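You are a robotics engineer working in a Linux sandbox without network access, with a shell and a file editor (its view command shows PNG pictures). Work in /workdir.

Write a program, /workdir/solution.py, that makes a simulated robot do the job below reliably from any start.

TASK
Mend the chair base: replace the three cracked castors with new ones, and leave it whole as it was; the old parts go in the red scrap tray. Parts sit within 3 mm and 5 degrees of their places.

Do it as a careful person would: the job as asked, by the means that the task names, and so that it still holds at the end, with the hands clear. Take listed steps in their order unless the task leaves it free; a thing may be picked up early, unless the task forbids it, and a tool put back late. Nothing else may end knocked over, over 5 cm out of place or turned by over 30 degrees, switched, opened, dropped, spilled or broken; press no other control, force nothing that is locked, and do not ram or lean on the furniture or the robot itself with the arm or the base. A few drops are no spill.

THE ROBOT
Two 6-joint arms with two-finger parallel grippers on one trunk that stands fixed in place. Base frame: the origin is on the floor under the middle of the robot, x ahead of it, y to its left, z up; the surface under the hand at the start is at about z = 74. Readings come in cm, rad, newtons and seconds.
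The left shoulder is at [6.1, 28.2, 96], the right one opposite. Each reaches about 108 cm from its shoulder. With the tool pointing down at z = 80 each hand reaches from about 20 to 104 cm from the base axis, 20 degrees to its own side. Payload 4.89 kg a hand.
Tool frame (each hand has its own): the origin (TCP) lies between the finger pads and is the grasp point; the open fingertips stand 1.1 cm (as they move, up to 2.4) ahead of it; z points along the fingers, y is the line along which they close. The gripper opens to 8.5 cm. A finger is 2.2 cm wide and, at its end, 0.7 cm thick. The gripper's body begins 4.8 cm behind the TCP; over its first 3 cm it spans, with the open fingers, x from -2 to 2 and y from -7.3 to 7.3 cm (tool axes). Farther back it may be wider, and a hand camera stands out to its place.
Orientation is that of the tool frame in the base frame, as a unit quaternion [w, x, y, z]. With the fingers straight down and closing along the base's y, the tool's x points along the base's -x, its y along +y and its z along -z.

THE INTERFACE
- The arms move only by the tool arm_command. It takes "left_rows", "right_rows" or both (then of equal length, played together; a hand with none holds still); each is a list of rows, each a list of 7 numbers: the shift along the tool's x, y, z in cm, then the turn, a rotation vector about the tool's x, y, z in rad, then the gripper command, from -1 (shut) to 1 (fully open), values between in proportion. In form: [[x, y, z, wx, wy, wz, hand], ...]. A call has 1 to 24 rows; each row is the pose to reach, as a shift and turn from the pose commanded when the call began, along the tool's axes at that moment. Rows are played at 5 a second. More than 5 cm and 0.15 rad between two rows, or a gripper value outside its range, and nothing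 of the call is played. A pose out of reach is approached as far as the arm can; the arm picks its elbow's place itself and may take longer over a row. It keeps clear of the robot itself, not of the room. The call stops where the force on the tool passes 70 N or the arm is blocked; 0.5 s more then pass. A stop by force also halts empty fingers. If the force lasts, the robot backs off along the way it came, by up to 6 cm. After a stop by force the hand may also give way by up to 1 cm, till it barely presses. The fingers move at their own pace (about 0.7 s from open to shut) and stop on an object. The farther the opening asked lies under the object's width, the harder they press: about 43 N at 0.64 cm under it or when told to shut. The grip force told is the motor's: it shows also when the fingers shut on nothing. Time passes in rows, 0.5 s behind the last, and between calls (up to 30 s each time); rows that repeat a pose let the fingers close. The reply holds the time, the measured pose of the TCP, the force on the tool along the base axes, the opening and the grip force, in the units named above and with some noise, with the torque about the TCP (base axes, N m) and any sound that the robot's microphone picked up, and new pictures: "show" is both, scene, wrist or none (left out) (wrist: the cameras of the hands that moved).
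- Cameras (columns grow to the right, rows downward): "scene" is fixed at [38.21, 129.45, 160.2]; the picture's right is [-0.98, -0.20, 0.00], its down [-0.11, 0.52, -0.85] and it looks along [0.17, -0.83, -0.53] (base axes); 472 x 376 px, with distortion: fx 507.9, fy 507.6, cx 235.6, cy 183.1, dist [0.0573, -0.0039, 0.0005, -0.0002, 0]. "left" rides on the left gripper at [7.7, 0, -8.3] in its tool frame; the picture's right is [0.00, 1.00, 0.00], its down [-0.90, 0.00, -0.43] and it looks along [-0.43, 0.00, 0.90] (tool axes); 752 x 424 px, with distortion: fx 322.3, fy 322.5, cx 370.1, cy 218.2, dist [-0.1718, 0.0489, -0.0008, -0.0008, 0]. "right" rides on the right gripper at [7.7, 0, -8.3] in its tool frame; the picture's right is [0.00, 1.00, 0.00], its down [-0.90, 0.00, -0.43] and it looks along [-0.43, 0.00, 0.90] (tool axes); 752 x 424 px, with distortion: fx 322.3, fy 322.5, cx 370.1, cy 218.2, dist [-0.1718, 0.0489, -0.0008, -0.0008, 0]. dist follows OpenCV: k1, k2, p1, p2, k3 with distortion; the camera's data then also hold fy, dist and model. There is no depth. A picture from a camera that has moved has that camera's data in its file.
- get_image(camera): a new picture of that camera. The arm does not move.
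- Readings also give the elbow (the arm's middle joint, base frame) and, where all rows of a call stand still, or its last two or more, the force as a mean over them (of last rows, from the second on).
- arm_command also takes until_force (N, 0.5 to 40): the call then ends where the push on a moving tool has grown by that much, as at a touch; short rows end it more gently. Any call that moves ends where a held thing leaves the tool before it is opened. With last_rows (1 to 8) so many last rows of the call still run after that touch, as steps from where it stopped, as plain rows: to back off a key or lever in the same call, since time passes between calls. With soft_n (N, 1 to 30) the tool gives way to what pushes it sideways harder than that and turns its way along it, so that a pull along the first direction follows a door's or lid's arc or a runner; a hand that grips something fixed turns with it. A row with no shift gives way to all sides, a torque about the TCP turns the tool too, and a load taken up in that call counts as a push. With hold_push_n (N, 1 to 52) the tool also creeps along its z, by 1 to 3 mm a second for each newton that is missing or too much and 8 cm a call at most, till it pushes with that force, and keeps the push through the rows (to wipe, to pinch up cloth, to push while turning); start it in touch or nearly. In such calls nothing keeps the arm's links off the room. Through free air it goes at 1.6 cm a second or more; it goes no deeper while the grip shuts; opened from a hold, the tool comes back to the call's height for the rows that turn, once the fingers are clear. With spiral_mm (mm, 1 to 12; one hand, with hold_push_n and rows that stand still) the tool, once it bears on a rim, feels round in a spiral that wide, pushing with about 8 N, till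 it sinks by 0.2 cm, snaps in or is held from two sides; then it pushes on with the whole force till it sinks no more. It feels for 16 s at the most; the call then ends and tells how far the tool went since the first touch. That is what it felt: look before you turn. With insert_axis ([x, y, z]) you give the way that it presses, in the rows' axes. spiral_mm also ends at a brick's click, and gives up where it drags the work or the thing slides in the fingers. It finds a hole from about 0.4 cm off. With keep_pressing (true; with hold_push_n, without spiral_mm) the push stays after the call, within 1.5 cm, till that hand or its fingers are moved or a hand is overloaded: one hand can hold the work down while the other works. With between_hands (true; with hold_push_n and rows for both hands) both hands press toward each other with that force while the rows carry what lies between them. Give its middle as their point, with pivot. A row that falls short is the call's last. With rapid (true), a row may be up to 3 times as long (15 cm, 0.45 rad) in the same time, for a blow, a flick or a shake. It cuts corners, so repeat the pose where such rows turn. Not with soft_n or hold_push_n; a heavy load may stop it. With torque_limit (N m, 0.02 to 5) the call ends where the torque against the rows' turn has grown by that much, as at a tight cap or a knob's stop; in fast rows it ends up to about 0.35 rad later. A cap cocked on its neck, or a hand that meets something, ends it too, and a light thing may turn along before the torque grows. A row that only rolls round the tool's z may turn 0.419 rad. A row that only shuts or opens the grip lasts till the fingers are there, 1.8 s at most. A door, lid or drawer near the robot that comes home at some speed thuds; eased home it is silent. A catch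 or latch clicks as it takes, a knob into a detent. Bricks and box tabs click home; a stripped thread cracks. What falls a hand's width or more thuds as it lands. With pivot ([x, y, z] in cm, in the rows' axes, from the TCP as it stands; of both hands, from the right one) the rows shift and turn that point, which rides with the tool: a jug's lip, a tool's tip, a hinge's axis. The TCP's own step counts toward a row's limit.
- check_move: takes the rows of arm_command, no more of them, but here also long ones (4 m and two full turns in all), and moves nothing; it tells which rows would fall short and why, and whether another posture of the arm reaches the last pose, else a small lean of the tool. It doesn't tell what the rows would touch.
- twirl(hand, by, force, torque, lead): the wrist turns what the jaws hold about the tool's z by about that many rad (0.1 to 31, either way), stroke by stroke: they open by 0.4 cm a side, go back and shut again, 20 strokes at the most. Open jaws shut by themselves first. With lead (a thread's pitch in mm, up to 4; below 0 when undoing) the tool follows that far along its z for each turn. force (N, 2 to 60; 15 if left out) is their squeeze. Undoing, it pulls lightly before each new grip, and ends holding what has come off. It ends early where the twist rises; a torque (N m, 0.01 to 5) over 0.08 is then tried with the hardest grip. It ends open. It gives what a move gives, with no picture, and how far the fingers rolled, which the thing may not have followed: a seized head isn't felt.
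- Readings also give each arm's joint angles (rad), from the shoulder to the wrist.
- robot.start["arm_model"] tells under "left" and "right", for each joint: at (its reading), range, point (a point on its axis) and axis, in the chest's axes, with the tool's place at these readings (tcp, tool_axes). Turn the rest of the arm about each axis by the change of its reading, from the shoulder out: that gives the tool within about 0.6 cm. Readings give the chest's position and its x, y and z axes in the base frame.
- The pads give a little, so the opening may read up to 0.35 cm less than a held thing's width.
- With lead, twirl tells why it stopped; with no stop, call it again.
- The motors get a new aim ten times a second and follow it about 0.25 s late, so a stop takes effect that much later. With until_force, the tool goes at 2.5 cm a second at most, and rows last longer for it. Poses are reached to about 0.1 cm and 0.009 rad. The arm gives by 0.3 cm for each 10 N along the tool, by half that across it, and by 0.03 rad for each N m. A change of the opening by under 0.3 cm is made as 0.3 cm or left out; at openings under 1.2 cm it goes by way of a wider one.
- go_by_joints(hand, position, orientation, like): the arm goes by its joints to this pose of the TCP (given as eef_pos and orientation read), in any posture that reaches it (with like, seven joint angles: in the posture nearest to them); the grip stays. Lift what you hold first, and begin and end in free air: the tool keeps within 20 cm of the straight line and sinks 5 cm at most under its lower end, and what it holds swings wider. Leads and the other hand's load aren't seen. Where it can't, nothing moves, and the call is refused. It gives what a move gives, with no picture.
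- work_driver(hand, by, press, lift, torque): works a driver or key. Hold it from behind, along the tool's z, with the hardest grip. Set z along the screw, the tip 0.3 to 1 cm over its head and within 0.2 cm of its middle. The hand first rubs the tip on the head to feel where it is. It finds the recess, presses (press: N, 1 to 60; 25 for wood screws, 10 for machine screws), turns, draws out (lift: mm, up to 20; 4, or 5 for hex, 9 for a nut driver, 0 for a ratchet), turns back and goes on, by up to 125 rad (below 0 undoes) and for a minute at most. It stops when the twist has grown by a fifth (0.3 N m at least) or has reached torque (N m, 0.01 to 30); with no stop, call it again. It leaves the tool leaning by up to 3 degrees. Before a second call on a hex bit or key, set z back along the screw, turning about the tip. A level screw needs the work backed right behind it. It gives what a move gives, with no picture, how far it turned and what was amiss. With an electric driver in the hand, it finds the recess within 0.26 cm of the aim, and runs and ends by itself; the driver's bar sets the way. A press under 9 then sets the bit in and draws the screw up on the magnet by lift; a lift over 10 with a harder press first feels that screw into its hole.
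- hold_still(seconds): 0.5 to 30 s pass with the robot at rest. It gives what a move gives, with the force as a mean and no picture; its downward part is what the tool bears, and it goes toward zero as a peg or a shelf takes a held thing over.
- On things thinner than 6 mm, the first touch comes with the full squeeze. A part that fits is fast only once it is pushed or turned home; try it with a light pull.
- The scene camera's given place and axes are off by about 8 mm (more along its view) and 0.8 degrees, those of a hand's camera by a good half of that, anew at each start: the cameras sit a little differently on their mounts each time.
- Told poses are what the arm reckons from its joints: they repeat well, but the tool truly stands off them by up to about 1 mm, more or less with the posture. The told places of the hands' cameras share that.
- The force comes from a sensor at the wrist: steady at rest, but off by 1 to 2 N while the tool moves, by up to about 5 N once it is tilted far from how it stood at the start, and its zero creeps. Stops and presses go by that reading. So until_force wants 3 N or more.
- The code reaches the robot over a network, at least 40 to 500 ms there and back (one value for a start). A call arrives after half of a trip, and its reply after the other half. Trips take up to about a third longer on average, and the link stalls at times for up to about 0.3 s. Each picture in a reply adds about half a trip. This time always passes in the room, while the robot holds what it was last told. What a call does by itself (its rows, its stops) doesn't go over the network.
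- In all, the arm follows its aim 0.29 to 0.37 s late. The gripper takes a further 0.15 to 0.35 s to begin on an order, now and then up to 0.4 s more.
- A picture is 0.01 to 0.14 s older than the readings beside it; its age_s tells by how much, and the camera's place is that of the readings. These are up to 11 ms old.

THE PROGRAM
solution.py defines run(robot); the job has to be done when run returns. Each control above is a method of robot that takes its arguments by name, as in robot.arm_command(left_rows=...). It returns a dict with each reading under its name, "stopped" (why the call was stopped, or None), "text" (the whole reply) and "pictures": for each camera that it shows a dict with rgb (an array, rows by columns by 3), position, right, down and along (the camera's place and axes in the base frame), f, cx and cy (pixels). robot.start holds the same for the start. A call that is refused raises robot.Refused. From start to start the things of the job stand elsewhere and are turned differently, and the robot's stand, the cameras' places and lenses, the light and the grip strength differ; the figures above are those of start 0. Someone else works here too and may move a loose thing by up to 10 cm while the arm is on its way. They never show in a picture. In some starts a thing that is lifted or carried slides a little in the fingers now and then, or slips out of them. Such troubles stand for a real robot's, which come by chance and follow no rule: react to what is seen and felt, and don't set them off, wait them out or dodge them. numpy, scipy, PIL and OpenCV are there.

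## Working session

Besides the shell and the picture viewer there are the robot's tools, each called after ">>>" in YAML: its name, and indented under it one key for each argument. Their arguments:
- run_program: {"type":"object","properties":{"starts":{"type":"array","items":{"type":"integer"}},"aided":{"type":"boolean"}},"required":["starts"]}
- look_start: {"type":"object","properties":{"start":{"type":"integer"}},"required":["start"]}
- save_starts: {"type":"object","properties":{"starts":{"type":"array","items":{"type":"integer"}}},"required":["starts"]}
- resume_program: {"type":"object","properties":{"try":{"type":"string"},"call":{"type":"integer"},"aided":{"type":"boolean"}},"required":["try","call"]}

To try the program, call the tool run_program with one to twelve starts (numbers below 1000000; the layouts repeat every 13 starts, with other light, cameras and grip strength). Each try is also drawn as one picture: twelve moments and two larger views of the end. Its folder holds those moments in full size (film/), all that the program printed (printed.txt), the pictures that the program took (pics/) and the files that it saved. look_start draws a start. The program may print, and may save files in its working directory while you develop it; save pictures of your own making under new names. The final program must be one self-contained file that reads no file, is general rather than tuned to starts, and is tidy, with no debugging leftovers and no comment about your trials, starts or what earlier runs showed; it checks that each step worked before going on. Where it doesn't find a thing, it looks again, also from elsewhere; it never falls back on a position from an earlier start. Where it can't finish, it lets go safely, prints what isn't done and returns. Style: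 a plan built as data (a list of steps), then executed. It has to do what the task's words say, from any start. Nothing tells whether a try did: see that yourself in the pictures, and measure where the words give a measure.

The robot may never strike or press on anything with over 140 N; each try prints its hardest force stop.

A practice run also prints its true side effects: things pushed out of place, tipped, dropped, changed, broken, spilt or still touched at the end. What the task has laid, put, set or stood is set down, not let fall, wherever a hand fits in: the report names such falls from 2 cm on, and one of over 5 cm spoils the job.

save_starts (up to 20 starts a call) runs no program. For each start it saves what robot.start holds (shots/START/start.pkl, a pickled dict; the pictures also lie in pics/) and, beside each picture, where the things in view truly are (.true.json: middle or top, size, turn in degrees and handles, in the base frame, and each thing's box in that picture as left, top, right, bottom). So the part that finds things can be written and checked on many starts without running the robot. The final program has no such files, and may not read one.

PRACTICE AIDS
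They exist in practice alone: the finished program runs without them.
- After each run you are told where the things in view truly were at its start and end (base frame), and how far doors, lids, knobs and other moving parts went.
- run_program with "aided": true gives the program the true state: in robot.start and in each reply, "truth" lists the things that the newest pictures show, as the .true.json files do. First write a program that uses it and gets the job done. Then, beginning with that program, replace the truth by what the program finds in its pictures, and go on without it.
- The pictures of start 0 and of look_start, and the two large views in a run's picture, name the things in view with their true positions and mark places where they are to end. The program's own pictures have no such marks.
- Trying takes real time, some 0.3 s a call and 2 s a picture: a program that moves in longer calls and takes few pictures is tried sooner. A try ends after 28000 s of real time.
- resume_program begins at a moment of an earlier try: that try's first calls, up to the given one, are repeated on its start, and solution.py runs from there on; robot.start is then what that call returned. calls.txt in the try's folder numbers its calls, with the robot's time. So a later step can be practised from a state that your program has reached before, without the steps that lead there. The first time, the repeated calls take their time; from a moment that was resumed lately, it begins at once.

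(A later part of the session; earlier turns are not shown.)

```bash
cd /workdir && cat > dev/grid.py <<'E'
import sys,cv2,numpy as np
n=int(sys.argv[1]); fs=sys.argv[2:]; ims=[cv2.imread(f) for f in fs]
for im,f in zip(ims,fs): cv2.putText(im,f.replace('runs/',''),(3,14),0,.45,(0,255,255),1)
ims+=[0*ims[0]]*(-len(ims)%n)
cv2.imwrite('/workdir/a.png',np.vstack([np.hstack(ims[i:i+n]) for i in range(0,len(ims),n)]))
E
python3 dev/grid.py 4 runs/008_start0/held_0{13,14,17,18,21,22,25,26,28,29,31,32}.jpg; sed -n '/c115 /,/c168 /p' runs/008_start0/log.txt | cut -c1-110;  sed -n '/c25 /,/c53 /p' runs/008_start0/log.txt | grep "  \. " | cut -c1-110
```

```text
[c115 p25 261s] grasp new w 4.99 change [ 0.04 -0.03 -0.02 -0.14 -0.01  0.16] err [-0.09 -0.03 -0.05] tilt 89.
[c116 p25 264s]    . r 6 [51.27 15.86 86.92] F [ 0.2 -0.8  1.1] w 4.99  
[c117 p25 272s]    . r 24 [ 61.53 -10.87  89.57] F [-0.9 -0.3  1.9] w 4.99  
[c118 p25 275s]    . r 6 [ 63.95 -17.42  90.09] F [-0.5  0.3  2. ] w 4.99  
[c119 p26 277s] grasp new w 4.99 change [ 0.02 -0.03 -0.02  0.1   0.52 -0.02] err [ 0.04 -0.07 -0.14] tilt 0.8
[c120 p26 281s]    . r 4 [ 64.1  -17.48  88.65] F [-0.3  0.1  2.3] w 4.99  
[c121 p26 283s]    . r 2 [ 64.07 -17.37  88.62] F [-0.5  0.   2. ] w 4.99  
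[c122 p26 285s]    . r 2 [ 64.11 -17.46  88.73] F [-0.7  0.   1.7] w 4.99  
[c123 p26 286s]    . r 2 [ 63.99 -17.46  88.68] F [-0.7  0.4  2. ] w 4.99  
[c124 p26 289s]    . r 4 [ 63.98 -17.46  88.68] F [-0.4  0.4  1.8] w 4.99  
[c125 p26 291s]    . r 4 [ 63.99 -17.47  88.53] F [-0.3  0.3  2. ] w 4.99  
[c126 p26 293s]    . r 4 [ 63.97 -17.46  88.41] F [-0.5  0.2  2. ] w 4.99  
[c127 p26 294s]    . r 4 [ 63.98 -17.44  88.29] F [-0.7  0.   2.3] w 4.99  
[c128 p26 296s]    . r 4 [ 63.98 -17.45  88.16] F [-0.6  0.   1.8] w 4.99  
[c129 p26 298s]    . r 4 [ 63.99 -17.44  88.09] F [ 0.1 -0.4  2.8] w 4.99  
[c130 p26 300s]    . r 4 [ 64.07 -17.48  87.99] F [ 1.6 -1.3  5. ] w 4.99  
[c131 p26 302s]    . r 4 [ 64.11 -17.48  87.94] F [1.6 0.7 5.4] w 4.99  
[c132 p26 304s]    . r 4 [ 64.14 -17.47  87.89] F [1.4 1.1 6. ] w 4.99  
[c133 p26 307s]    . r 4 [ 64.16 -17.47  87.7 ] F [-0.1 -0.2  2.5] w 4.99  
[c134 p26 309s]    . r 4 [ 64.17 -17.45  87.45] F [-0.7  0.   2.2] w 4.99  
[c135 p26 311s]    . r 4 [ 64.15 -17.46  87.14] F [-0.4  0.1  2.1] w 4.99  
[c136 p26 313s]    . r 4 [ 64.17 -17.45  86.79] F [-0.3 -0.3  2. ] w 4.99  
[c137 p26 315s]    . r 4 [ 64.17 -17.49  86.55] F [-0.5 -0.3  2.3] w 4.99  
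[c138 p26 317s]    . r 4 [ 64.17 -17.47  86.24] F [-0.9  0.1  2.5] w 4.99  
[c139 p26 320s]    . r 4 [ 64.17 -17.49  86.17] F [-1.3  2.1  3.6] w 4.99  
[c140 p26 322s]    . r 4 [ 64.17 -17.48  86.16] F [-1.4  0.7  5.8] w 4.99  
[c141 p26 324s]    . r 4 [ 64.17 -17.48  86.14] F [-2.1  0.5  9. ] w 4.99  
[c141 p26 324s] FEEL short 0.03 off [ 0.12 -0.04]
[c142 p26 326s]    . r 4 [ 64.17 -17.48  86.15] F [-1.6  0.4  6.5] w 4.99  
[c143 p26 329s]    . r 2 [ 64.16 -17.48  86.16] F [-0.6 -0.5  2.8] w 6.55  
[c144 p26 331s]    . r 8 [ 66.79 -22.56  90.1 ] F [-1.2  0.   3.3] w 6.55  
[c144 p26 331s] == press
[c144 p26 331s] == stand
[c145 p26 335s]    . r 24 [ 63.98 -18.46  92.07] F [ 0.2 -1.1  1.3] w 6.55  
[c146 p26 337s]    . r 7 [ 63.12 -17.23  92.61] F [ 0.4 -0.9  0.3] w 6.55  
[c147 p26 340s]    . r 8 [ 63.08 -17.34  85.49] F [-0.1 -0.7  0.8] w 6.55  
[c148 p26 341s]    . r 2 [ 63.16 -17.3   85.63] F [ 0.  -0.6  1. ] w 6.55  
[c149 p26 344s]    . r 2 [ 63.17 -17.26  85.65] F [-0.1 -1.   0.5] w 4.73  
[c150 p26 346s]    . r 3 [ 63.18 -17.46  85.66] F [ 0.7 -0.7  1.1] w 4.73  
[c151 p26 348s]    . r 4 [ 63.18 -17.46  85.66] F [ 1.1 -0.5  0.8] w 4.73  
[c152 p26 351s]    . r 4 [ 63.2  -17.45  85.64] F [ 0.2 -0.8  4.8] w 4.73  
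[c153 p26 353s]    . r 4 [ 63.18 -17.45  85.63] F [ 0.5 -0.7 11.4] w 4.73  
[c154 p26 356s]    . r 4 [ 63.22 -17.44  85.63] F [-2.4 -1.5 16. ] w 4.73  
[c155 p26 358s]    . r 4 [ 63.22 -17.44  85.62] F [-1.6 -1.5 22.4] w 4.73  
[c156 p26 360s]    . r 4 [ 63.23 -17.43  85.61] F [-2.7 -1.9 26.9] w 4.73  
[c157 p26 363s]    . r 4 [ 63.23 -17.41  85.58] F [-3.4 -2.1 30.9] w 4.73  
[c158 p26 366s]    . r 4 [ 63.18 -17.45  85.51] F [-14.   -4.   39.3] w 4.73 snap 
[c159 p26 368s]    . r 4 [ 63.17 -17.45  85.51] F [ 3.1 -0.1  8. ] w 4.73  
[c160 p26 371s]    . r 4 [ 63.17 -17.45  85.52] F [ 1.  -1.4  4.2] w 4.73  
[c161 p26 373s]    . r 4 [ 63.16 -17.45  85.52] F [-1.7 -1.8  4.8] w 4.73  
[c162 p26 376s]    . r 4 [ 63.16 -17.45  85.52] F [-0.4 -1.2  0.3] w 4.73  
[c163 p26 379s]    . r 4 [ 63.16 -17.45  85.52] F [-0.9 -1.   0.5] w 4.73  
[c164 p26 381s]    . r 4 [ 63.16 -17.45  85.52] F [-1.2 -1.  -3. ] w 4.73  
[c165 p26 384s]    . r 4 [ 63.16 -17.45  85.52] F [-1.4 -0.7 -6.4] w 4.73  
[c166 p26 386s]    . r 4 [ 63.16 -17.45  85.52] F [-1.6 -1.3 -0.7] w 4.73  
[c166 p26 386s] FAST True
[c167 p26 389s]    . r 2 [ 63.17 -17.45  85.62] F [ 0.2 -0.9  0.4] w 6.55  
[c168 p26 391s]    . r 8 [ 63.14 -17.46  92.67] F [ 0.  -0.4  0.4] w 6.55  
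[c26 p12 66s]    . r 19 [ 59.8  -17.47  92.47] F [-0.1  1.  -0.8] w 6.63  
[c27 p12 67s]    . r 2 [ 59.85 -17.49  92.6 ] F [-0.1  0.6 -0.8] w 6.63  
[c28 p12 68s]    . r 2 [ 59.85 -17.5   92.61] F [ 0.2  0.3 -0.3] w 6.63  
[c29 p12 70s]    . r 8 [ 62.85 -17.5   86.16] F [-0.4  0.7 -0.5] w 6.63  
[c30 p12 71s]    . r 2 [ 62.8  -17.41  86.26] F [-0.2  0.5 -0.5] w 6.63  
[c31 p12 72s]    . r 2 [ 62.73 -17.53  86.15] F [ 0.   0.4 -0.5] w 6.63  
[c32 p12 73s]    . r 2 [ 62.82 -17.48  86.27] F [ 0.   0.8 -0.4] w 6.63  
[c33 p12 76s]    . r 2 [ 62.8  -17.44  86.31] F [-0.3  0.5 -0.4] w 4.73  
[c34 p12 78s]    . r 4 [ 62.81 -17.44  86.31] F [-1.5  0.7 -6.9] w 4.73  
[c35 p12 80s]    . r 4 [ 62.81 -17.44  86.31] F [ -2.8   0.8 -15.5] w 4.73  
[c36 p12 82s]    . r 4 [ 62.81 -17.44  86.31] F [ -2.8   1.4 -23.1] w 4.73  
[c37 p12 84s]    . r 4 [ 62.91 -17.43  87.43] F [ 1.   0.3 -0.5] w 4.73 pop 
[c38 p12 86s]    . r 5 [ 62.76 -17.48  89.16] F [-0.5  0.4 -1.2] w 4.73  
[c40 p13 90s]    . r 1 [ 62.74 -17.48  89.92] F [ 0.1  0.5 -1.7] w 4.73  
[c41 p13 95s]    . r 17 [ 50.87 -29.96  90.11] F [ 0.9 -0.4 -0.3] w 4.68  
[c42 p13 97s]    . r 3 [ 50.76 -30.01  85.63] F [ 0.8 -0.3 -0.9] w 4.68  
[c44 p14 102s]    . r 7 [ 63.11 -28.59  86.35] F [ 0.7 -0.8 -1. ] w 4.68  
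[c46 p15 106s]    . r 2 [ 63.05 -28.48  86.26] F [ 0.7 -0.6 -0.9] w 4.68  
[c47 p15 107s]    . r 2 [ 63.05 -28.49  86.23] F [ 0.8 -1.1 -1.2] w 4.68  
[c48 p15 109s]    . r 2 [ 63.14 -28.52  86.31] F [ 0.5 -0.5 -1.5] w 4.68  
[c49 p15 112s]    . r 7 [ 63.1  -28.59  79.97] F [ 0.7 -0.6 -0.9] w 4.68  
[c50 p15 117s]    . r 19 [ 63.1 -28.5  78.6] F [ 1.3 -0.5 -0.3] w 4.68  stopped in row 16 (right hand): the fo
[c51 p15 119s]    . r 2 [ 63.1 -28.5  78.6] F [ 1.  -0.6 -0.3] w 6.6  
[c52 p15 120s]    . r 8 [ 63.07 -25.44  84.91] F [ 1.  -0.6 -0.7] w 6.6  
```

View /workdir/a.png

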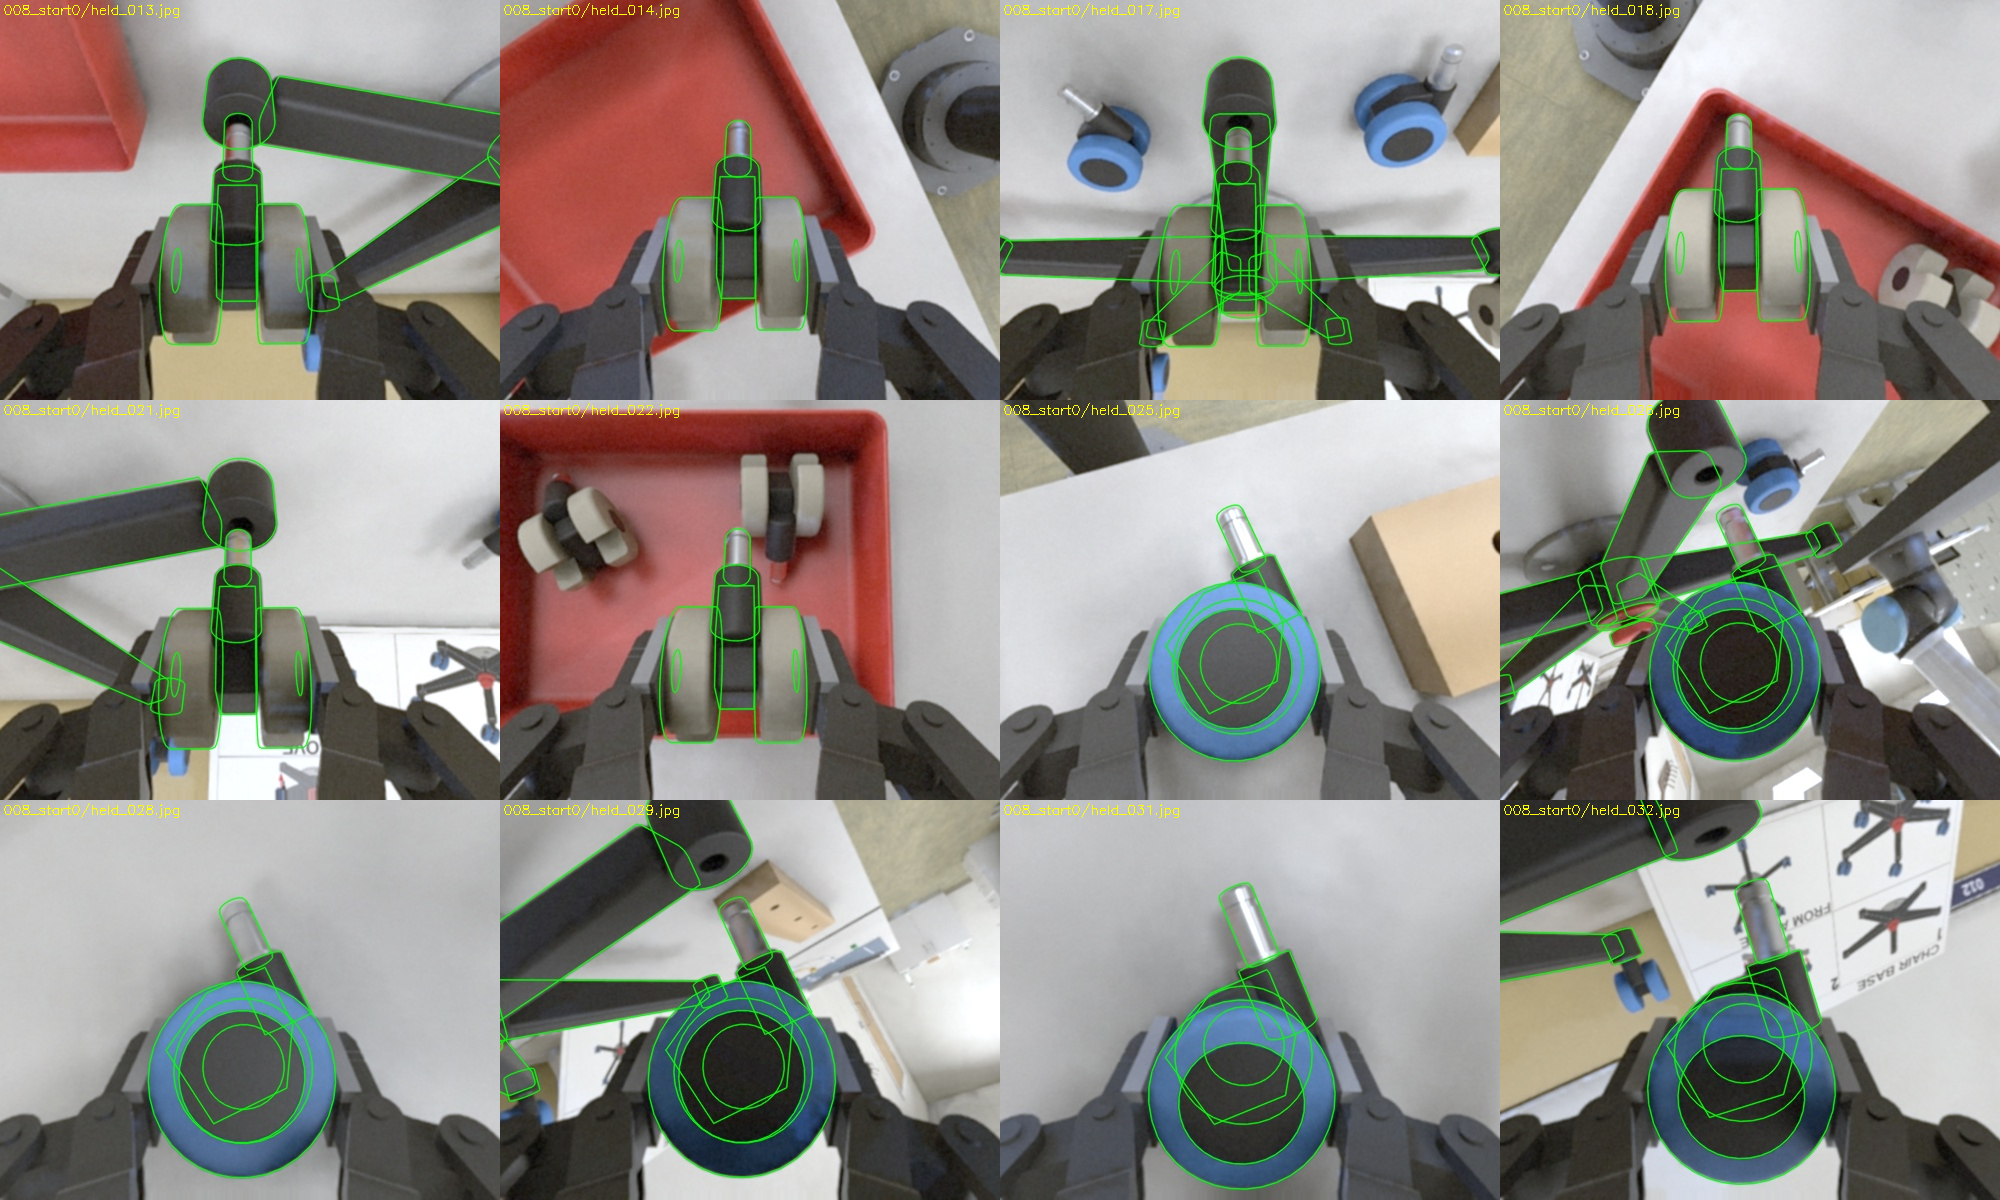

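```bash
cd /workdir && wc -l src/*.py dev/*.py && cat build.sh && cat src/a_shapes.py
```

```text
   221 src/a_shapes.py
   311 src/b_vision.py
   240 src/c_world.py
   168 src/d_arm.py
   166 src/e_plan.py
   398 src/f_job.py
    18 dev/col.py
    19 dev/common.py
    33 dev/cs.py
    21 dev/dbg.py
    41 dev/e1.py
    35 dev/e2.py
    40 dev/e3.py
    25 dev/e4.py
     5 dev/grid.py
   142 dev/meas.py
    10 dev/mont.py
    17 dev/t1.py
    61 dev/tail.py
    31 dev/tv.py
    46 dev/xlib.py
    10 dev/zoom.py
  2058 total
#!/bin/sh
cd /workdir
cat src/*.py > solution.py
for f in "$@"; do cat dev/$f.py >> solution.py; done
python3 -m py_compile solution.py && (python3 -m pyflakes solution.py 2>/dev/null; wc -l solution.py)
"""Mend the chair base: scrap its cracked castors and press new ones in.

The hand cameras fit shape models to the base, the castors, the tray and what
stands in the way.  From that a plan is built as a list of steps and carried
out; a step that meets a setback is taken up again after a fresh look.

Lengths are in cm, forces in N, and poses are 4 x 4 matrices in the base frame.
"""
from collections import namedtuple
from copy import copy
from itertools import islice, product

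import cv2
import numpy as np
from numpy.linalg import inv, norm
from scipy.ndimage import map_coordinates
from scipy.optimize import least_squares
from scipy.spatial.transform import Rotation

UP = np.array([0.0, 0.0, 1.0])
BENCH_ABOUT = 74.0      # first guess of the bench's height; the pictures refine it
FULL_OPENING = 8.5

WHEEL_RADIUS = 2.5
HALF_AXLE = 2.35
TRAIL = 2.0             # from the stem's line to the axle
STEM_TIP = 5.5          # from the axle's height down to the stem's tip
STEM_LENGTH = 2.2
LEG_LENGTH = 23.6       # from the hub's axis to a socket
SOCKET_TOP = 8.5
TRAY_HALF = (9.0, 12.0)
TRAY_FLOOR = 0.4


class Setback(Exception):
    """A step did not go as expected."""


# ------------------------------------------------------------------ geometry

def shift(x=0.0, y=0.0, z=0.0):
    pose = np.eye(4)
    pose[:3, 3] = x, y, z
    return pose


def spin(x=0.0, y=0.0, z=0.0):
    """A turn, given as a rotation vector in degrees."""
    pose = np.eye(4)
    pose[:3, :3] = cv2.Rodrigues(np.radians([x, y, z]))[0]
    return pose


def nudged(pose, step):
    """The pose shifted by step[:3] and turned on the spot by step[3:] degrees."""
    result = spin(*step[3:]) @ pose
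    result[:3, 3] = pose[:3, 3] + step[:3]
    return result


def between(first, second):
    """The step that takes one pose to another, as nudged wants it."""
    turn = Rotation.from_matrix(second[:3, :3] @ first[:3, :3].T)
    return np.r_[second[:3, 3] - first[:3, 3], turn.as_rotvec(degrees=True)]


def close(first, second, distance, degrees):
    step = between(first, second)
    return norm(step[:3]) < distance and norm(step[3:]) < degrees


def placed(pose, points):
    """Points of a frame in its parent's; works on stacks of poses too."""
    return points @ np.swapaxes(pose[..., :3, :3], -1, -2) + pose[..., None, :3, 3]


def heading(pose):
    return np.degrees(np.arctan2(pose[1, 0], pose[0, 0]))


def wrapped(degrees):
    return (degrees + 180.0) % 360.0 - 180.0


def ramp(value, zero, one):
    return np.clip((value - zero) / (one - zero), 0.0, 1.0)


DOWN = spin(y=180)


# -------------------------------------------------------------------- shapes
# A Part is a convex piece as the cameras see it; side orders the parts of a
# castor along its axle.  A Solid is a box with rounded upright edges that the
# arms keep clear of.

Part = namedtuple("Part", "points colour side", defaults=[0.0])
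Solid = namedtuple("Solid", "pose half radius", defaults=[0.0])
Shape = namedtuple("Shape", "parts solids reach")


def outline(radius, low, high, edge):
    """(radius, height) along the side of a piece with rounded edges."""
    if not edge:
        return [(radius, low), (radius, high)]
    cut = 0.293 * edge
    return [(radius - edge, low), (radius - cut, low + cut), (radius, low + edge),
            (radius, high - edge), (radius - cut, high - cut), (radius - edge, high)]


def drum(radius, low, high, edge=0.0):
    angle = np.linspace(0, 2 * np.pi, 36, endpoint=False)
    return np.vstack([np.c_[r * np.cos(angle), r * np.sin(angle), np.full(36, z)]
                      for r, z in outline(radius, low, high, edge)])


def corners(solid):
    return placed(solid.pose, np.array(list(product((-1, 1), repeat=3))) * solid.half)


def castor_shape(colour, cap, edge):
    """Origin in the middle of the axle (y); the stem lies at -x and points along -z."""
    axle, stem = spin(x=-90), shift(x=-TRAIL)
    hood = [(-2, -2.67), (0.1, -2.67), (1.93, -1.52), (1.4, 1.03), (-1, 1.03), (-2, -0.6)]
    parts = [Part(placed(stem, drum(0.55, -STEM_TIP, -3.0, 0.15)), "steel"),
             Part(placed(stem, drum(0.88, -3.02, -0.7)), "dark"),
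             Part(np.array([(x, y, z) for x, z in hood for y in (-0.7, 0.7)]), "dark")]
    for side in (-1, 1):
        wheel = placed(axle, drum(WHEEL_RADIUS, 0.75, HALF_AXLE, edge))
        disc = placed(axle, drum(cap, HALF_AXLE, HALF_AXLE))
        parts += [Part(wheel * (1, side, 1), colour, side * 1.6),
                  Part(disc * (1, side, 1), "cap", side * 3.1)]
    solids = [Solid(axle, (WHEEL_RADIUS, WHEEL_RADIUS, HALF_AXLE), WHEEL_RADIUS),
              Solid(stem @ shift(z=-3.1), (0.9, 0.9, 2.4), 0.9)]
    return Shape(parts, solids, 6.0)


def base_shape():
    """Origin on the bench under the hub."""
    parts = [Part(drum(3.4, 2.4, 6.9), "dark")]
    solids = [Solid(shift(z=3.8), (3.6, 3.6, 3.8), 3.6), Solid(shift(z=8.7), (2.2, 2.2, 1.1), 2.2),
              Solid(shift(z=0.3), (7.0, 7.0, 0.3), 7.0)]
    leg = np.array([(x, side * y, z) for x, low, high in ((3.0, 2.46, 6.7), (22.0, 5.86, 8.04))
                    for y, z in outline(1.56, low, high, 0.43) for side in (-1, 1)])
    for number in range(5):
        out = spin(z=72 * number)
        end = out @ shift(x=LEG_LENGTH)
        parts += [Part(placed(out, leg), "dark"),
                  Part(placed(end, drum(1.645, 5.57, SOCKET_TOP, 0.1)), "dark")]
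        solids += [Solid(out @ shift(12.5, 0, 6.3) @ spin(y=-4), (9.6, 1.56, 1.1)),
                   Solid(out @ shift(12.5, 0, 5.25) @ spin(y=-10), (9.6, 1.56, 1.1)),
                   Solid(end @ shift(z=7.05), (1.65, 1.65, 1.45), 1.65)]
    parts += [Part(drum(3.0, 7.16, 7.61, 0.1), "red"), Part(drum(2.16, 8.55, 9.72, 0.15), "red")]
    return Shape(parts, solids, 30.0)


def tray_shape():
    x, y = TRAY_HALF
    walls = [Solid(shift(side * (x - 0.15), 0, 2.75), (0.15, y, 2.75)) for side in (-1, 1)]
    walls += [Solid(shift(0, side * (y - 0.15), 2.75), (x, 0.15, 2.75)) for side in (-1, 1)]
    posts = [drum(1.0, 0.1, 5.5, 0.4)[::3] + (a * (x - 1.05), b * (y - 1.05), 0) for a in (-1, 1) for b in (-1, 1)]
    return Shape([Part(np.vstack(posts), "red")], walls, 22.0)


def slab_shape(solid, colour, reach):
    return Shape([Part(corners(solid), colour)], [solid], reach)


CASTORS = ("new", "cracked")
NUMBERS = {"new": 5, "tray": 1, "block": 1, "cracked": 3}
SHAPES = {
    "new": castor_shape("blue", 1.62, 0.35),
    "cracked": castor_shape("grey", 0.8, 0.1),
    "base": base_shape(),
    "tray": tray_shape(),
    "block": slab_shape(Solid(shift(z=1.4), (12.5, 3.5, 1.4)), "wood", 20.0),
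    "leaflet": slab_shape(Solid(spin(y=-62) @ shift(15, 0, -0.2), (15, 21, 0.2)), "paper", 36.0),
}


class Thing:
    def __init__(self, kind, pose):
        self.kind, self.pose = kind, pose
        self.parts, self.solids, self.reach = SHAPES[kind]

    @property
    def place(self):
        return self.pose[:3, 3]

    @property
    def level(self):
        """Seen from above, a thing hides those of a lower level."""
        return self.place[2] + (SOCKET_TOP if self.kind == "base" else 0.0)



def solids_of(things):
    return [solid._replace(pose=thing.pose @ solid.pose) for thing in things for solid in thing.solids]


def box(low, high):
    return Solid(shift(*np.add(low, high) / 2), np.subtract(high, low) / 2)


def placed_balls(pose, balls):
    """Balls are rows of x, y, z and radius."""
    centres = placed(pose, balls[:, :3])
    return np.concatenate([centres, np.broadcast_to(balls[:, 3:], (*centres.shape[:-1], 1))], axis=-1)


def clearance(balls, solids):
    """The least gap between a set of balls and the solids; works on stacks of sets too."""
    centres, radii = balls.reshape(-1, 4)[:, :3].T, balls[..., 3]
    least = np.full(radii.size, 99.0)
    for pose, half, radius in solids:
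        x, y, z = abs(pose[:3, :3].T @ (centres - pose[:3, 3:])) - np.reshape(half, (3, 1))
        x, y = x + radius, y + radius
        across = np.sqrt(np.maximum(x, 0) ** 2 + np.maximum(y, 0) ** 2) + np.minimum(np.maximum(x, y), 0) - radius
        gap = np.sqrt(np.maximum(across, 0) ** 2 + np.maximum(z, 0) ** 2) + np.minimum(np.maximum(across, z), 0)
        least = np.minimum(least, gap)
    return (least.reshape(radii.shape) - radii).min(axis=-1)
```

```bash
cd /workdir && cat src/b_vision.py
```

```text
# ------------------------------------------------------------------ pictures

SIZE = (900, 500)
LENS = np.array([[322.0, 0, 450], [0, 322.0, 250], [0, 0, 1]])
NOTHING, BLIND = 255, 254                   # labels beside those of drawn parts
MAP_CORNER, MAP_CELL, MAP_SIZE = np.array([15.0, -100.0]), 0.5, (220, 400)
MAP_X, MAP_Y = MAP_CORNER[:, None, None] + MAP_CELL * np.indices(MAP_SIZE[::-1])[::-1]

ON_BENCH = np.array([1, 1, 0, 0, 0, 1.0])   # freedoms of a thing that lies flat
STRIDES = np.array([0.6, 0.6, 0.6, 16, 16, 16])


class Eye:
    """A hand camera: its colour cast and how far it sits off its told place."""

    def __init__(self, picture):
        pixels = cv2.blur(picture["rgb"].astype(np.float32), (5, 5))[::4, ::4].reshape(-1, 3)
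        light = pixels.min(axis=1)
        low, high = np.percentile(light, (55, 90))
        self.bench_colour = np.median(pixels[(light >= low) & (light <= high)], axis=0)
        self.mount = np.eye(4)


def pinhole(points, lens=LENS):
    return points[..., :2] / np.maximum(points[..., 2:], 0.5) * lens[0, 0] + lens[:2, 2]


class Shot:
    """An undistorted picture, with each pixel's share of the colours that matter."""

    def __init__(self, picture, eye, tool, carried):
        self.eye, self.tool = eye, tool
        self.told = shift(*picture["position"])
        axes = np.array([picture["right"], picture["down"], picture["along"]]).T
        self.told[:3, :3] = Rotation.from_matrix(axes).as_matrix()
        lens = np.array([[picture["f"], 0, picture["cx"]], [0, picture["fy"], picture["cy"]], [0, 0, 1]])
        across, down = cv2.initUndistortRectifyMap(lens, np.array(picture["dist"], float), None,
                                                   LENS, SIZE, cv2.CV_32FC1)
        rows, columns = picture["rgb"].shape[:2]
        self.framed = (across > 2) & (down > 2) & (across < columns - 3) & (down < rows - 3)
        colour = cv2.remap(picture["rgb"].astype(np.float32) / eye.bench_colour, across, down,
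                           cv2.INTER_CUBIC, borderMode=cv2.BORDER_REPLICATE)
        self.colour = cv2.GaussianBlur(np.maximum(colour, 0), (0, 0), 0.7)
        self.share = self.colour_shares()
        covered = np.zeros(SIZE[::-1], np.uint8)
        for _, pixels, rim in silhouettes(carried, inv(self.camera) @ tool, LENS):
            fill(covered, pixels[rim], 1)
        self.usable = self.framed & (cv2.dilate(covered, None, iterations=2) == 0)

    def colour_shares(self):
        red, green, blue = cv2.split(cv2.GaussianBlur(self.colour, (0, 0), 0.8) + 0.04)
        warmth, redness = np.log(red / blue), np.log(red / green)
        light = np.maximum(red, blue)
        share = {"blue": ramp(warmth, -0.3, -0.7) * ramp(blue, 0.1, 0.18),
                 "red": ramp(redness, 0.4, 0.7) * ramp(red, 0.15, 0.25),
                 "wood": ramp(redness - 0.3 * warmth, -0.02, 0.015) * ramp(redness, 0.4, 0.3) * ramp(warmth, 0.2, 0.3),
                 "bench": ramp(abs(warmth), 0.12, 0.06) * ramp(light, 0.5, 0.65)}
        share["dark"] = ramp(light, 0.54, 0.36) * (1 - share["blue"]) * (1 - share["red"])
        pale = ramp(abs(warmth), 0.38, 0.28) * ramp(light, 0.25, 0.4)
        share["warm"] = pale * ramp(warmth - redness, 0.03, 0.07)
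        share["grey"] = 0.55 * pale + 0.45 * share["warm"]
        share["cap"] = ramp(light, 0.8, 0.55) * (1 - share["blue"]) * (1 - share["red"])
        patch = np.ones((5, 5), np.uint8)
        relief = cv2.morphologyEx(red + green + blue, cv2.MORPH_GRADIENT, patch)
        glint = ramp(relief / np.percentile(relief[self.framed], 50), 1.3, 3.0)
        share["steel"] = 0.5 + (glint - 0.5) * cv2.erode(pale * ramp(light, 0.3, 0.4), patch, iterations=2)
        return share

    @property
    def camera(self):
        return self.told @ self.eye.mount

    def of_hand(self, frame):
        """The same picture for a look at what the hand holds, in a frame of that hand."""
        shot = copy(self)
        shot.told, shot.usable = inv(self.tool @ frame) @ self.told, self.framed
        return shot

    def labels(self, things):
        """The things drawn back to front: a label image, and per label what it is."""
        image, drawn = np.full(SIZE[::-1], NOTHING, np.uint8), []
        for thing in sorted(things, key=lambda t: t.level):
            for part, pixels, rim in silhouettes(thing.parts, inv(self.camera) @ thing.pose, LENS):
                fill(image, pixels[rim], len(drawn))
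                drawn.append((thing, part, pixels, rim))
        return image, drawn

    def beside(self, things):
        """Which pixels show something other than the fingers and these things."""
        image, _ = self.labels(things)
        return self.usable & (cv2.erode(image, np.ones((5, 5), np.uint8)) == NOTHING)


def silhouettes(parts, view, lens):
    """Each part's pixels and the indices of its rim, farthest part first."""
    along_axle = -view[:3, 1] @ view[:3, 3]
    for part in sorted(parts, key=lambda p: -abs(along_axle - p.side)):
        points = placed(view, part.points)
        if points[:, 2].min() > 1.0:
            pixels = pinhole(points, lens)
            yield part, pixels, cv2.convexHull(pixels.astype(np.float32), returnPoints=False)[:, 0]


def fill(image, polygon, label):
    cv2.fillConvexPoly(image, (polygon * 16).astype(np.int32), label, shift=4)


def from_above(shots, layers, masks, height):
    """The mean of one layer per shot on a level plane, and how many shots saw each cell."""
    plane = np.array([[MAP_CELL, 0, MAP_CORNER[0]], [0, MAP_CELL, MAP_CORNER[1]], [0, 0, height], [0, 0, 1]])
    rows, columns = np.indices(MAP_X.shape)
    total = count = 0
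    for shot, layer, mask in zip(shots, layers, masks):
        warp = LENS @ inv(shot.camera)[:3] @ plane
        seen = cv2.warpPerspective(np.dstack([layer * mask, mask]).astype(np.float32), warp, MAP_SIZE,
                                   flags=cv2.INTER_LINEAR | cv2.WARP_INVERSE_MAP)
        depth = warp[2, 0] * columns + warp[2, 1] * rows + warp[2, 2]
        seen[(depth < 5) | (depth > 75)] = 0
        total, count = total + seen[..., 0], count + seen[..., 1]
    return total / np.maximum(count, 0.5), count


def disc_mean(image, radius):
    cells = 2 * int(radius / MAP_CELL) + 1
    disc = cv2.getStructuringElement(cv2.MORPH_ELLIPSE, (cells, cells)).astype(np.float32)
    return cv2.filter2D(image.astype(np.float32), -1, disc / disc.sum())


def peaks(votes, least, apart, most):
    """The places (x, y) of a map's highest peaks."""
    votes = votes.astype(np.float32)
    for _ in range(most):
        _, best, _, cell = cv2.minMaxLoc(votes)
        if best < least:
            return
        yield MAP_CORNER + MAP_CELL * np.array(cell)
        cv2.circle(votes, cell, int(apart / MAP_CELL), 0.0, -1)


# ------------------------------------------------------------- fitting shapes

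class Matcher:
    """Scores poses of a thing by how well its parts cover pixels of their colours."""

    def __init__(self, thing, shots, scene, most=4):
        self.parts = thing.parts
        self.colours = sorted({part.colour for part in self.parts})
        self.size = size = 64 if thing.reach < 25 else 160
        self.cells = np.indices((size, size))
        ahead = [t for t in scene if t is not thing and t.level > thing.level - 1]
        screens = solids_of(t for t in scene if t.kind in ("tray", "leaflet") and thing.kind in CASTORS)
        patches = []
        for shot in shots:
            ray = placed(inv(shot.camera), thing.place)[0]
            sight = np.linspace(np.r_[thing.place + UP, 0.4], np.r_[shot.camera[:3, 3], 0.4], 80)
            if ray[2] < 0.4 * norm(ray) or clearance(sight, screens) < 0:
                continue
            facing = np.eye(4)
            facing[:3, :3] = Rotation.align_vectors([ray], [UP])[0].as_matrix()
            focal = size / 2 * norm(ray) / thing.reach
            lens = np.array([[focal, 0, size / 2], [0, focal, size / 2], [0, 0, 1]])
            layers = [shot.beside(ahead)] + [shot.share[c] for c in self.colours]
            open_view, *shares = [
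                cv2.warpPerspective(layer.astype(np.float32), LENS @ facing[:3, :3] @ inv(lens), (size, size),
                                    flags=cv2.INTER_LINEAR | cv2.WARP_INVERSE_MAP) for layer in layers]
            gains = np.array([0 * open_view] + [(2 * share - 1) * open_view for share in shares])
            patch = (inv(shot.camera @ facing), lens, gains, open_view)
            area = self.draw(patch, thing.pose) > 0
            in_view = open_view[area].sum() / max(area.sum(), 1)
            if in_view > 0.25:
                patches.append((in_view / np.sqrt(norm(ray)), in_view, patch))
        patches = sorted(patches, key=lambda entry: -entry[0])[:most]
        self.in_view = sum(entry[1] for entry in patches)
        self.patches = [entry[2] for entry in patches]

    def draw(self, patch, pose):
        image = np.zeros((self.size, self.size), np.uint8)
        for part, pixels, rim in silhouettes(self.parts, patch[0] @ pose, patch[1]):
            fill(image, pixels[rim], 1 + self.colours.index(part.colour))
        return image

    def score(self, pose):
        return sum(patch[2][(self.draw(patch, pose), *self.cells)].sum() for patch in self.patches)

    def agreement(self, pose):
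        """From -1 (a colour of the thing is nowhere) to 1 (all that can be seen of it is there)."""
        sums = {"own": np.zeros(2), "dark": np.zeros(2), "around": np.zeros(2)}
        for patch in self.patches:
            gains, open_view = patch[2:]
            image = self.draw(patch, pose)
            sure = cv2.morphologyEx(image, cv2.MORPH_GRADIENT, None) == 0
            for label, colour in enumerate(self.colours, 1):
                area = sure & (image == label) & (colour != "steel")
                sums["dark" if colour in ("dark", "cap") else "own"] += gains[label][area].sum(), open_view[area].sum()
            if len(self.parts) == 1:
                area = sure & (cv2.dilate(image, None, iterations=2) > image)
                sums["around"] += -gains[1][area].sum(), open_view[area].sum()
        return min((gain / area + 0.2 * (name != "own") for name, (gain, area) in sums.items() if area > 10), default=-1.0)

    def climb(self, pose, strides, halvings):
        best = self.score(pose)
        steps = [sign * row for row in np.diag(strides) if row.any() for sign in (1, -1)]
        for scale in 0.5 ** np.arange(halvings):
            for _ in range(12):
                before = best
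                for step in steps:
                    trial = nudged(pose, scale * step)
                    score = self.score(trial)
                    if score > best:
                        best, pose = score, trial
                if best == before:
                    break
        return pose

    def search(self, seeds, strides, keep=3):
        seeds = sorted(seeds, key=self.score, reverse=True)[:keep]
        best = max((self.climb(seed, strides, 2) for seed in seeds), key=self.score)
        return self.climb(best, strides / 2, 3)

    def stem_search(self, pose):
        """Of a castor's poses that leave its wheels where they are, the best."""
        ways = [max((pose @ spin(z=flip) @ spin(y=tilt) for tilt in range(0, 360, 10)), key=self.score)
                for flip in (0, 180)]
        return max((way @ spin(y=tilt) for way in ways for tilt in range(-8, 9, 2)), key=self.score)


def edge_matches(shot, scene, targets, span, stems=False):
    """For the visible rims of the targets: (thing, segment ends, edge pixel found nearby)."""
    image, drawn = shot.labels(scene)
    colours = np.array([part.colour for _, part, _, _ in drawn] + ["none"] * (256 - len(drawn)))
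    offsets = np.arange(-span - 2, span + 2.1, 0.5)
    for label, (thing, part, pixels, rim) in enumerate(drawn):
        if thing not in targets or part.colour == "steel" and not stems:
            continue
        sides = pixels[np.roll(rim, -1)] - pixels[rim]
        lengths = norm(sides, axis=1)
        ends = np.r_[0, np.cumsum(lengths)]
        stations = np.arange(0, min(ends[-1], 4000), 3.0)
        side = np.searchsorted(ends, stations, "right") - 1
        along = sides[side] / lengths[side, None]
        points = pixels[rim[side]] + along * (stations - ends[side])[:, None]
        normals = along[:, ::-1] * (1, -1)
        visible = np.ones(len(points), bool)
        for offset in (-2, 2, 4):
            column, row = np.clip(np.round(points + offset * normals), 0, np.array(SIZE) - 1).astype(int).T
            there = image[row, column]
            behind = ((there < label) | (there == NOTHING)) & (colours[there] != part.colour)
            visible &= shot.usable[row, column] & (behind if offset > 0 else there == label)
        if not visible.any():
            continue
        points, normals, side = points[visible], normals[visible], side[visible]
        probes = (points[:, None] + normals[:, None] * offsets[:, None]).transpose(2, 0, 1)[::-1]
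        share, *colour = [map_coordinates(layer, probes, order=1, mode="nearest")
                          for layer in (shot.share[part.colour], *shot.colour.transpose(2, 0, 1))]
        colour = np.array(colour)
        contrast = norm(colour[..., 4:] - colour[..., :-4], axis=0)
        before, here, after = contrast[:, 1:-3], contrast[:, 2:-2], contrast[:, 3:-1]
        strength = here * (here >= before) * (here >= after) * (here > 0.07)
        strength *= (0.15 + share[:, :-8]) * (1.15 - share[:, 8:])
        pick = np.arange(len(points)), strength.argmax(axis=1)
        bend = np.minimum(before[pick] - 2 * here[pick] + after[pick], -1e-6)
        offset = offsets[pick[1] + 4] + 0.25 * (before[pick] - after[pick]) / bend
        found = strength[pick] > 0.02
        segments = part.points[np.c_[rim[side], np.roll(rim, -1)[side]]]
        yield thing, segments[found], (points + normals * offset[:, None])[found]


def fit_edges(shots, scene, leeway, spans, eyes=(), stems=False):
    """Move things, and the eyes on their mounts, till the shapes' rims lie on the pictures' edges.

    leeway gives for each thing how far (cm and degrees) it may be expected to move.
    Returns how many points of the rims end on an edge.
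    """
    things = list(leeway)
    scales = np.array([leeway[thing] for thing in things] + [[0.5] * 6 for _ in eyes], float)
    origins = [thing.pose for thing in things] + [eye.mount for eye in eyes]
    free = scales > 0

    def adopt(values):
        steps = np.zeros_like(scales)
        steps[free] = values * scales[free]
        poses = [nudged(origin, step) for origin, step in zip(origins, steps)]
        for thing, pose in zip(things, poses):
            thing.pose = pose
        for eye, pose in zip(eyes, poses[len(things):]):
            eye.mount = pose

    def misfit(values, matches, softness):
        adopt(values)
        result = [values]
        for shot, thing, segments, pixels in matches:
            ends = pinhole(placed(inv(shot.camera) @ thing.pose, segments))
            along, to = ends[:, 1] - ends[:, 0], pixels - ends[:, 0]
            gap = (to[:, 0] * along[:, 1] - to[:, 1] * along[:, 0]) / norm(along, axis=1)
            result.append(np.sign(gap) * softness * np.sqrt(np.log1p((gap / softness) ** 2)))
        return np.concatenate(result)

    values = np.zeros(free.sum())
    for span in spans:
        matches = []
        for shot in shots:
            found = list(edge_matches(shot, scene, things, span, stems))
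            for thing in things:
                own = [match[1:] for match in found if match[0] is thing]
                if own:
                    matches.append((shot, thing, *map(np.concatenate, zip(*own))))
        values = least_squares(misfit, values, args=(matches, max(0.5, span / 4)), max_nfev=12).x
        adopt(values)
    return np.exp(-misfit(values, matches, 1.0)[len(values):] ** 2).sum()
```

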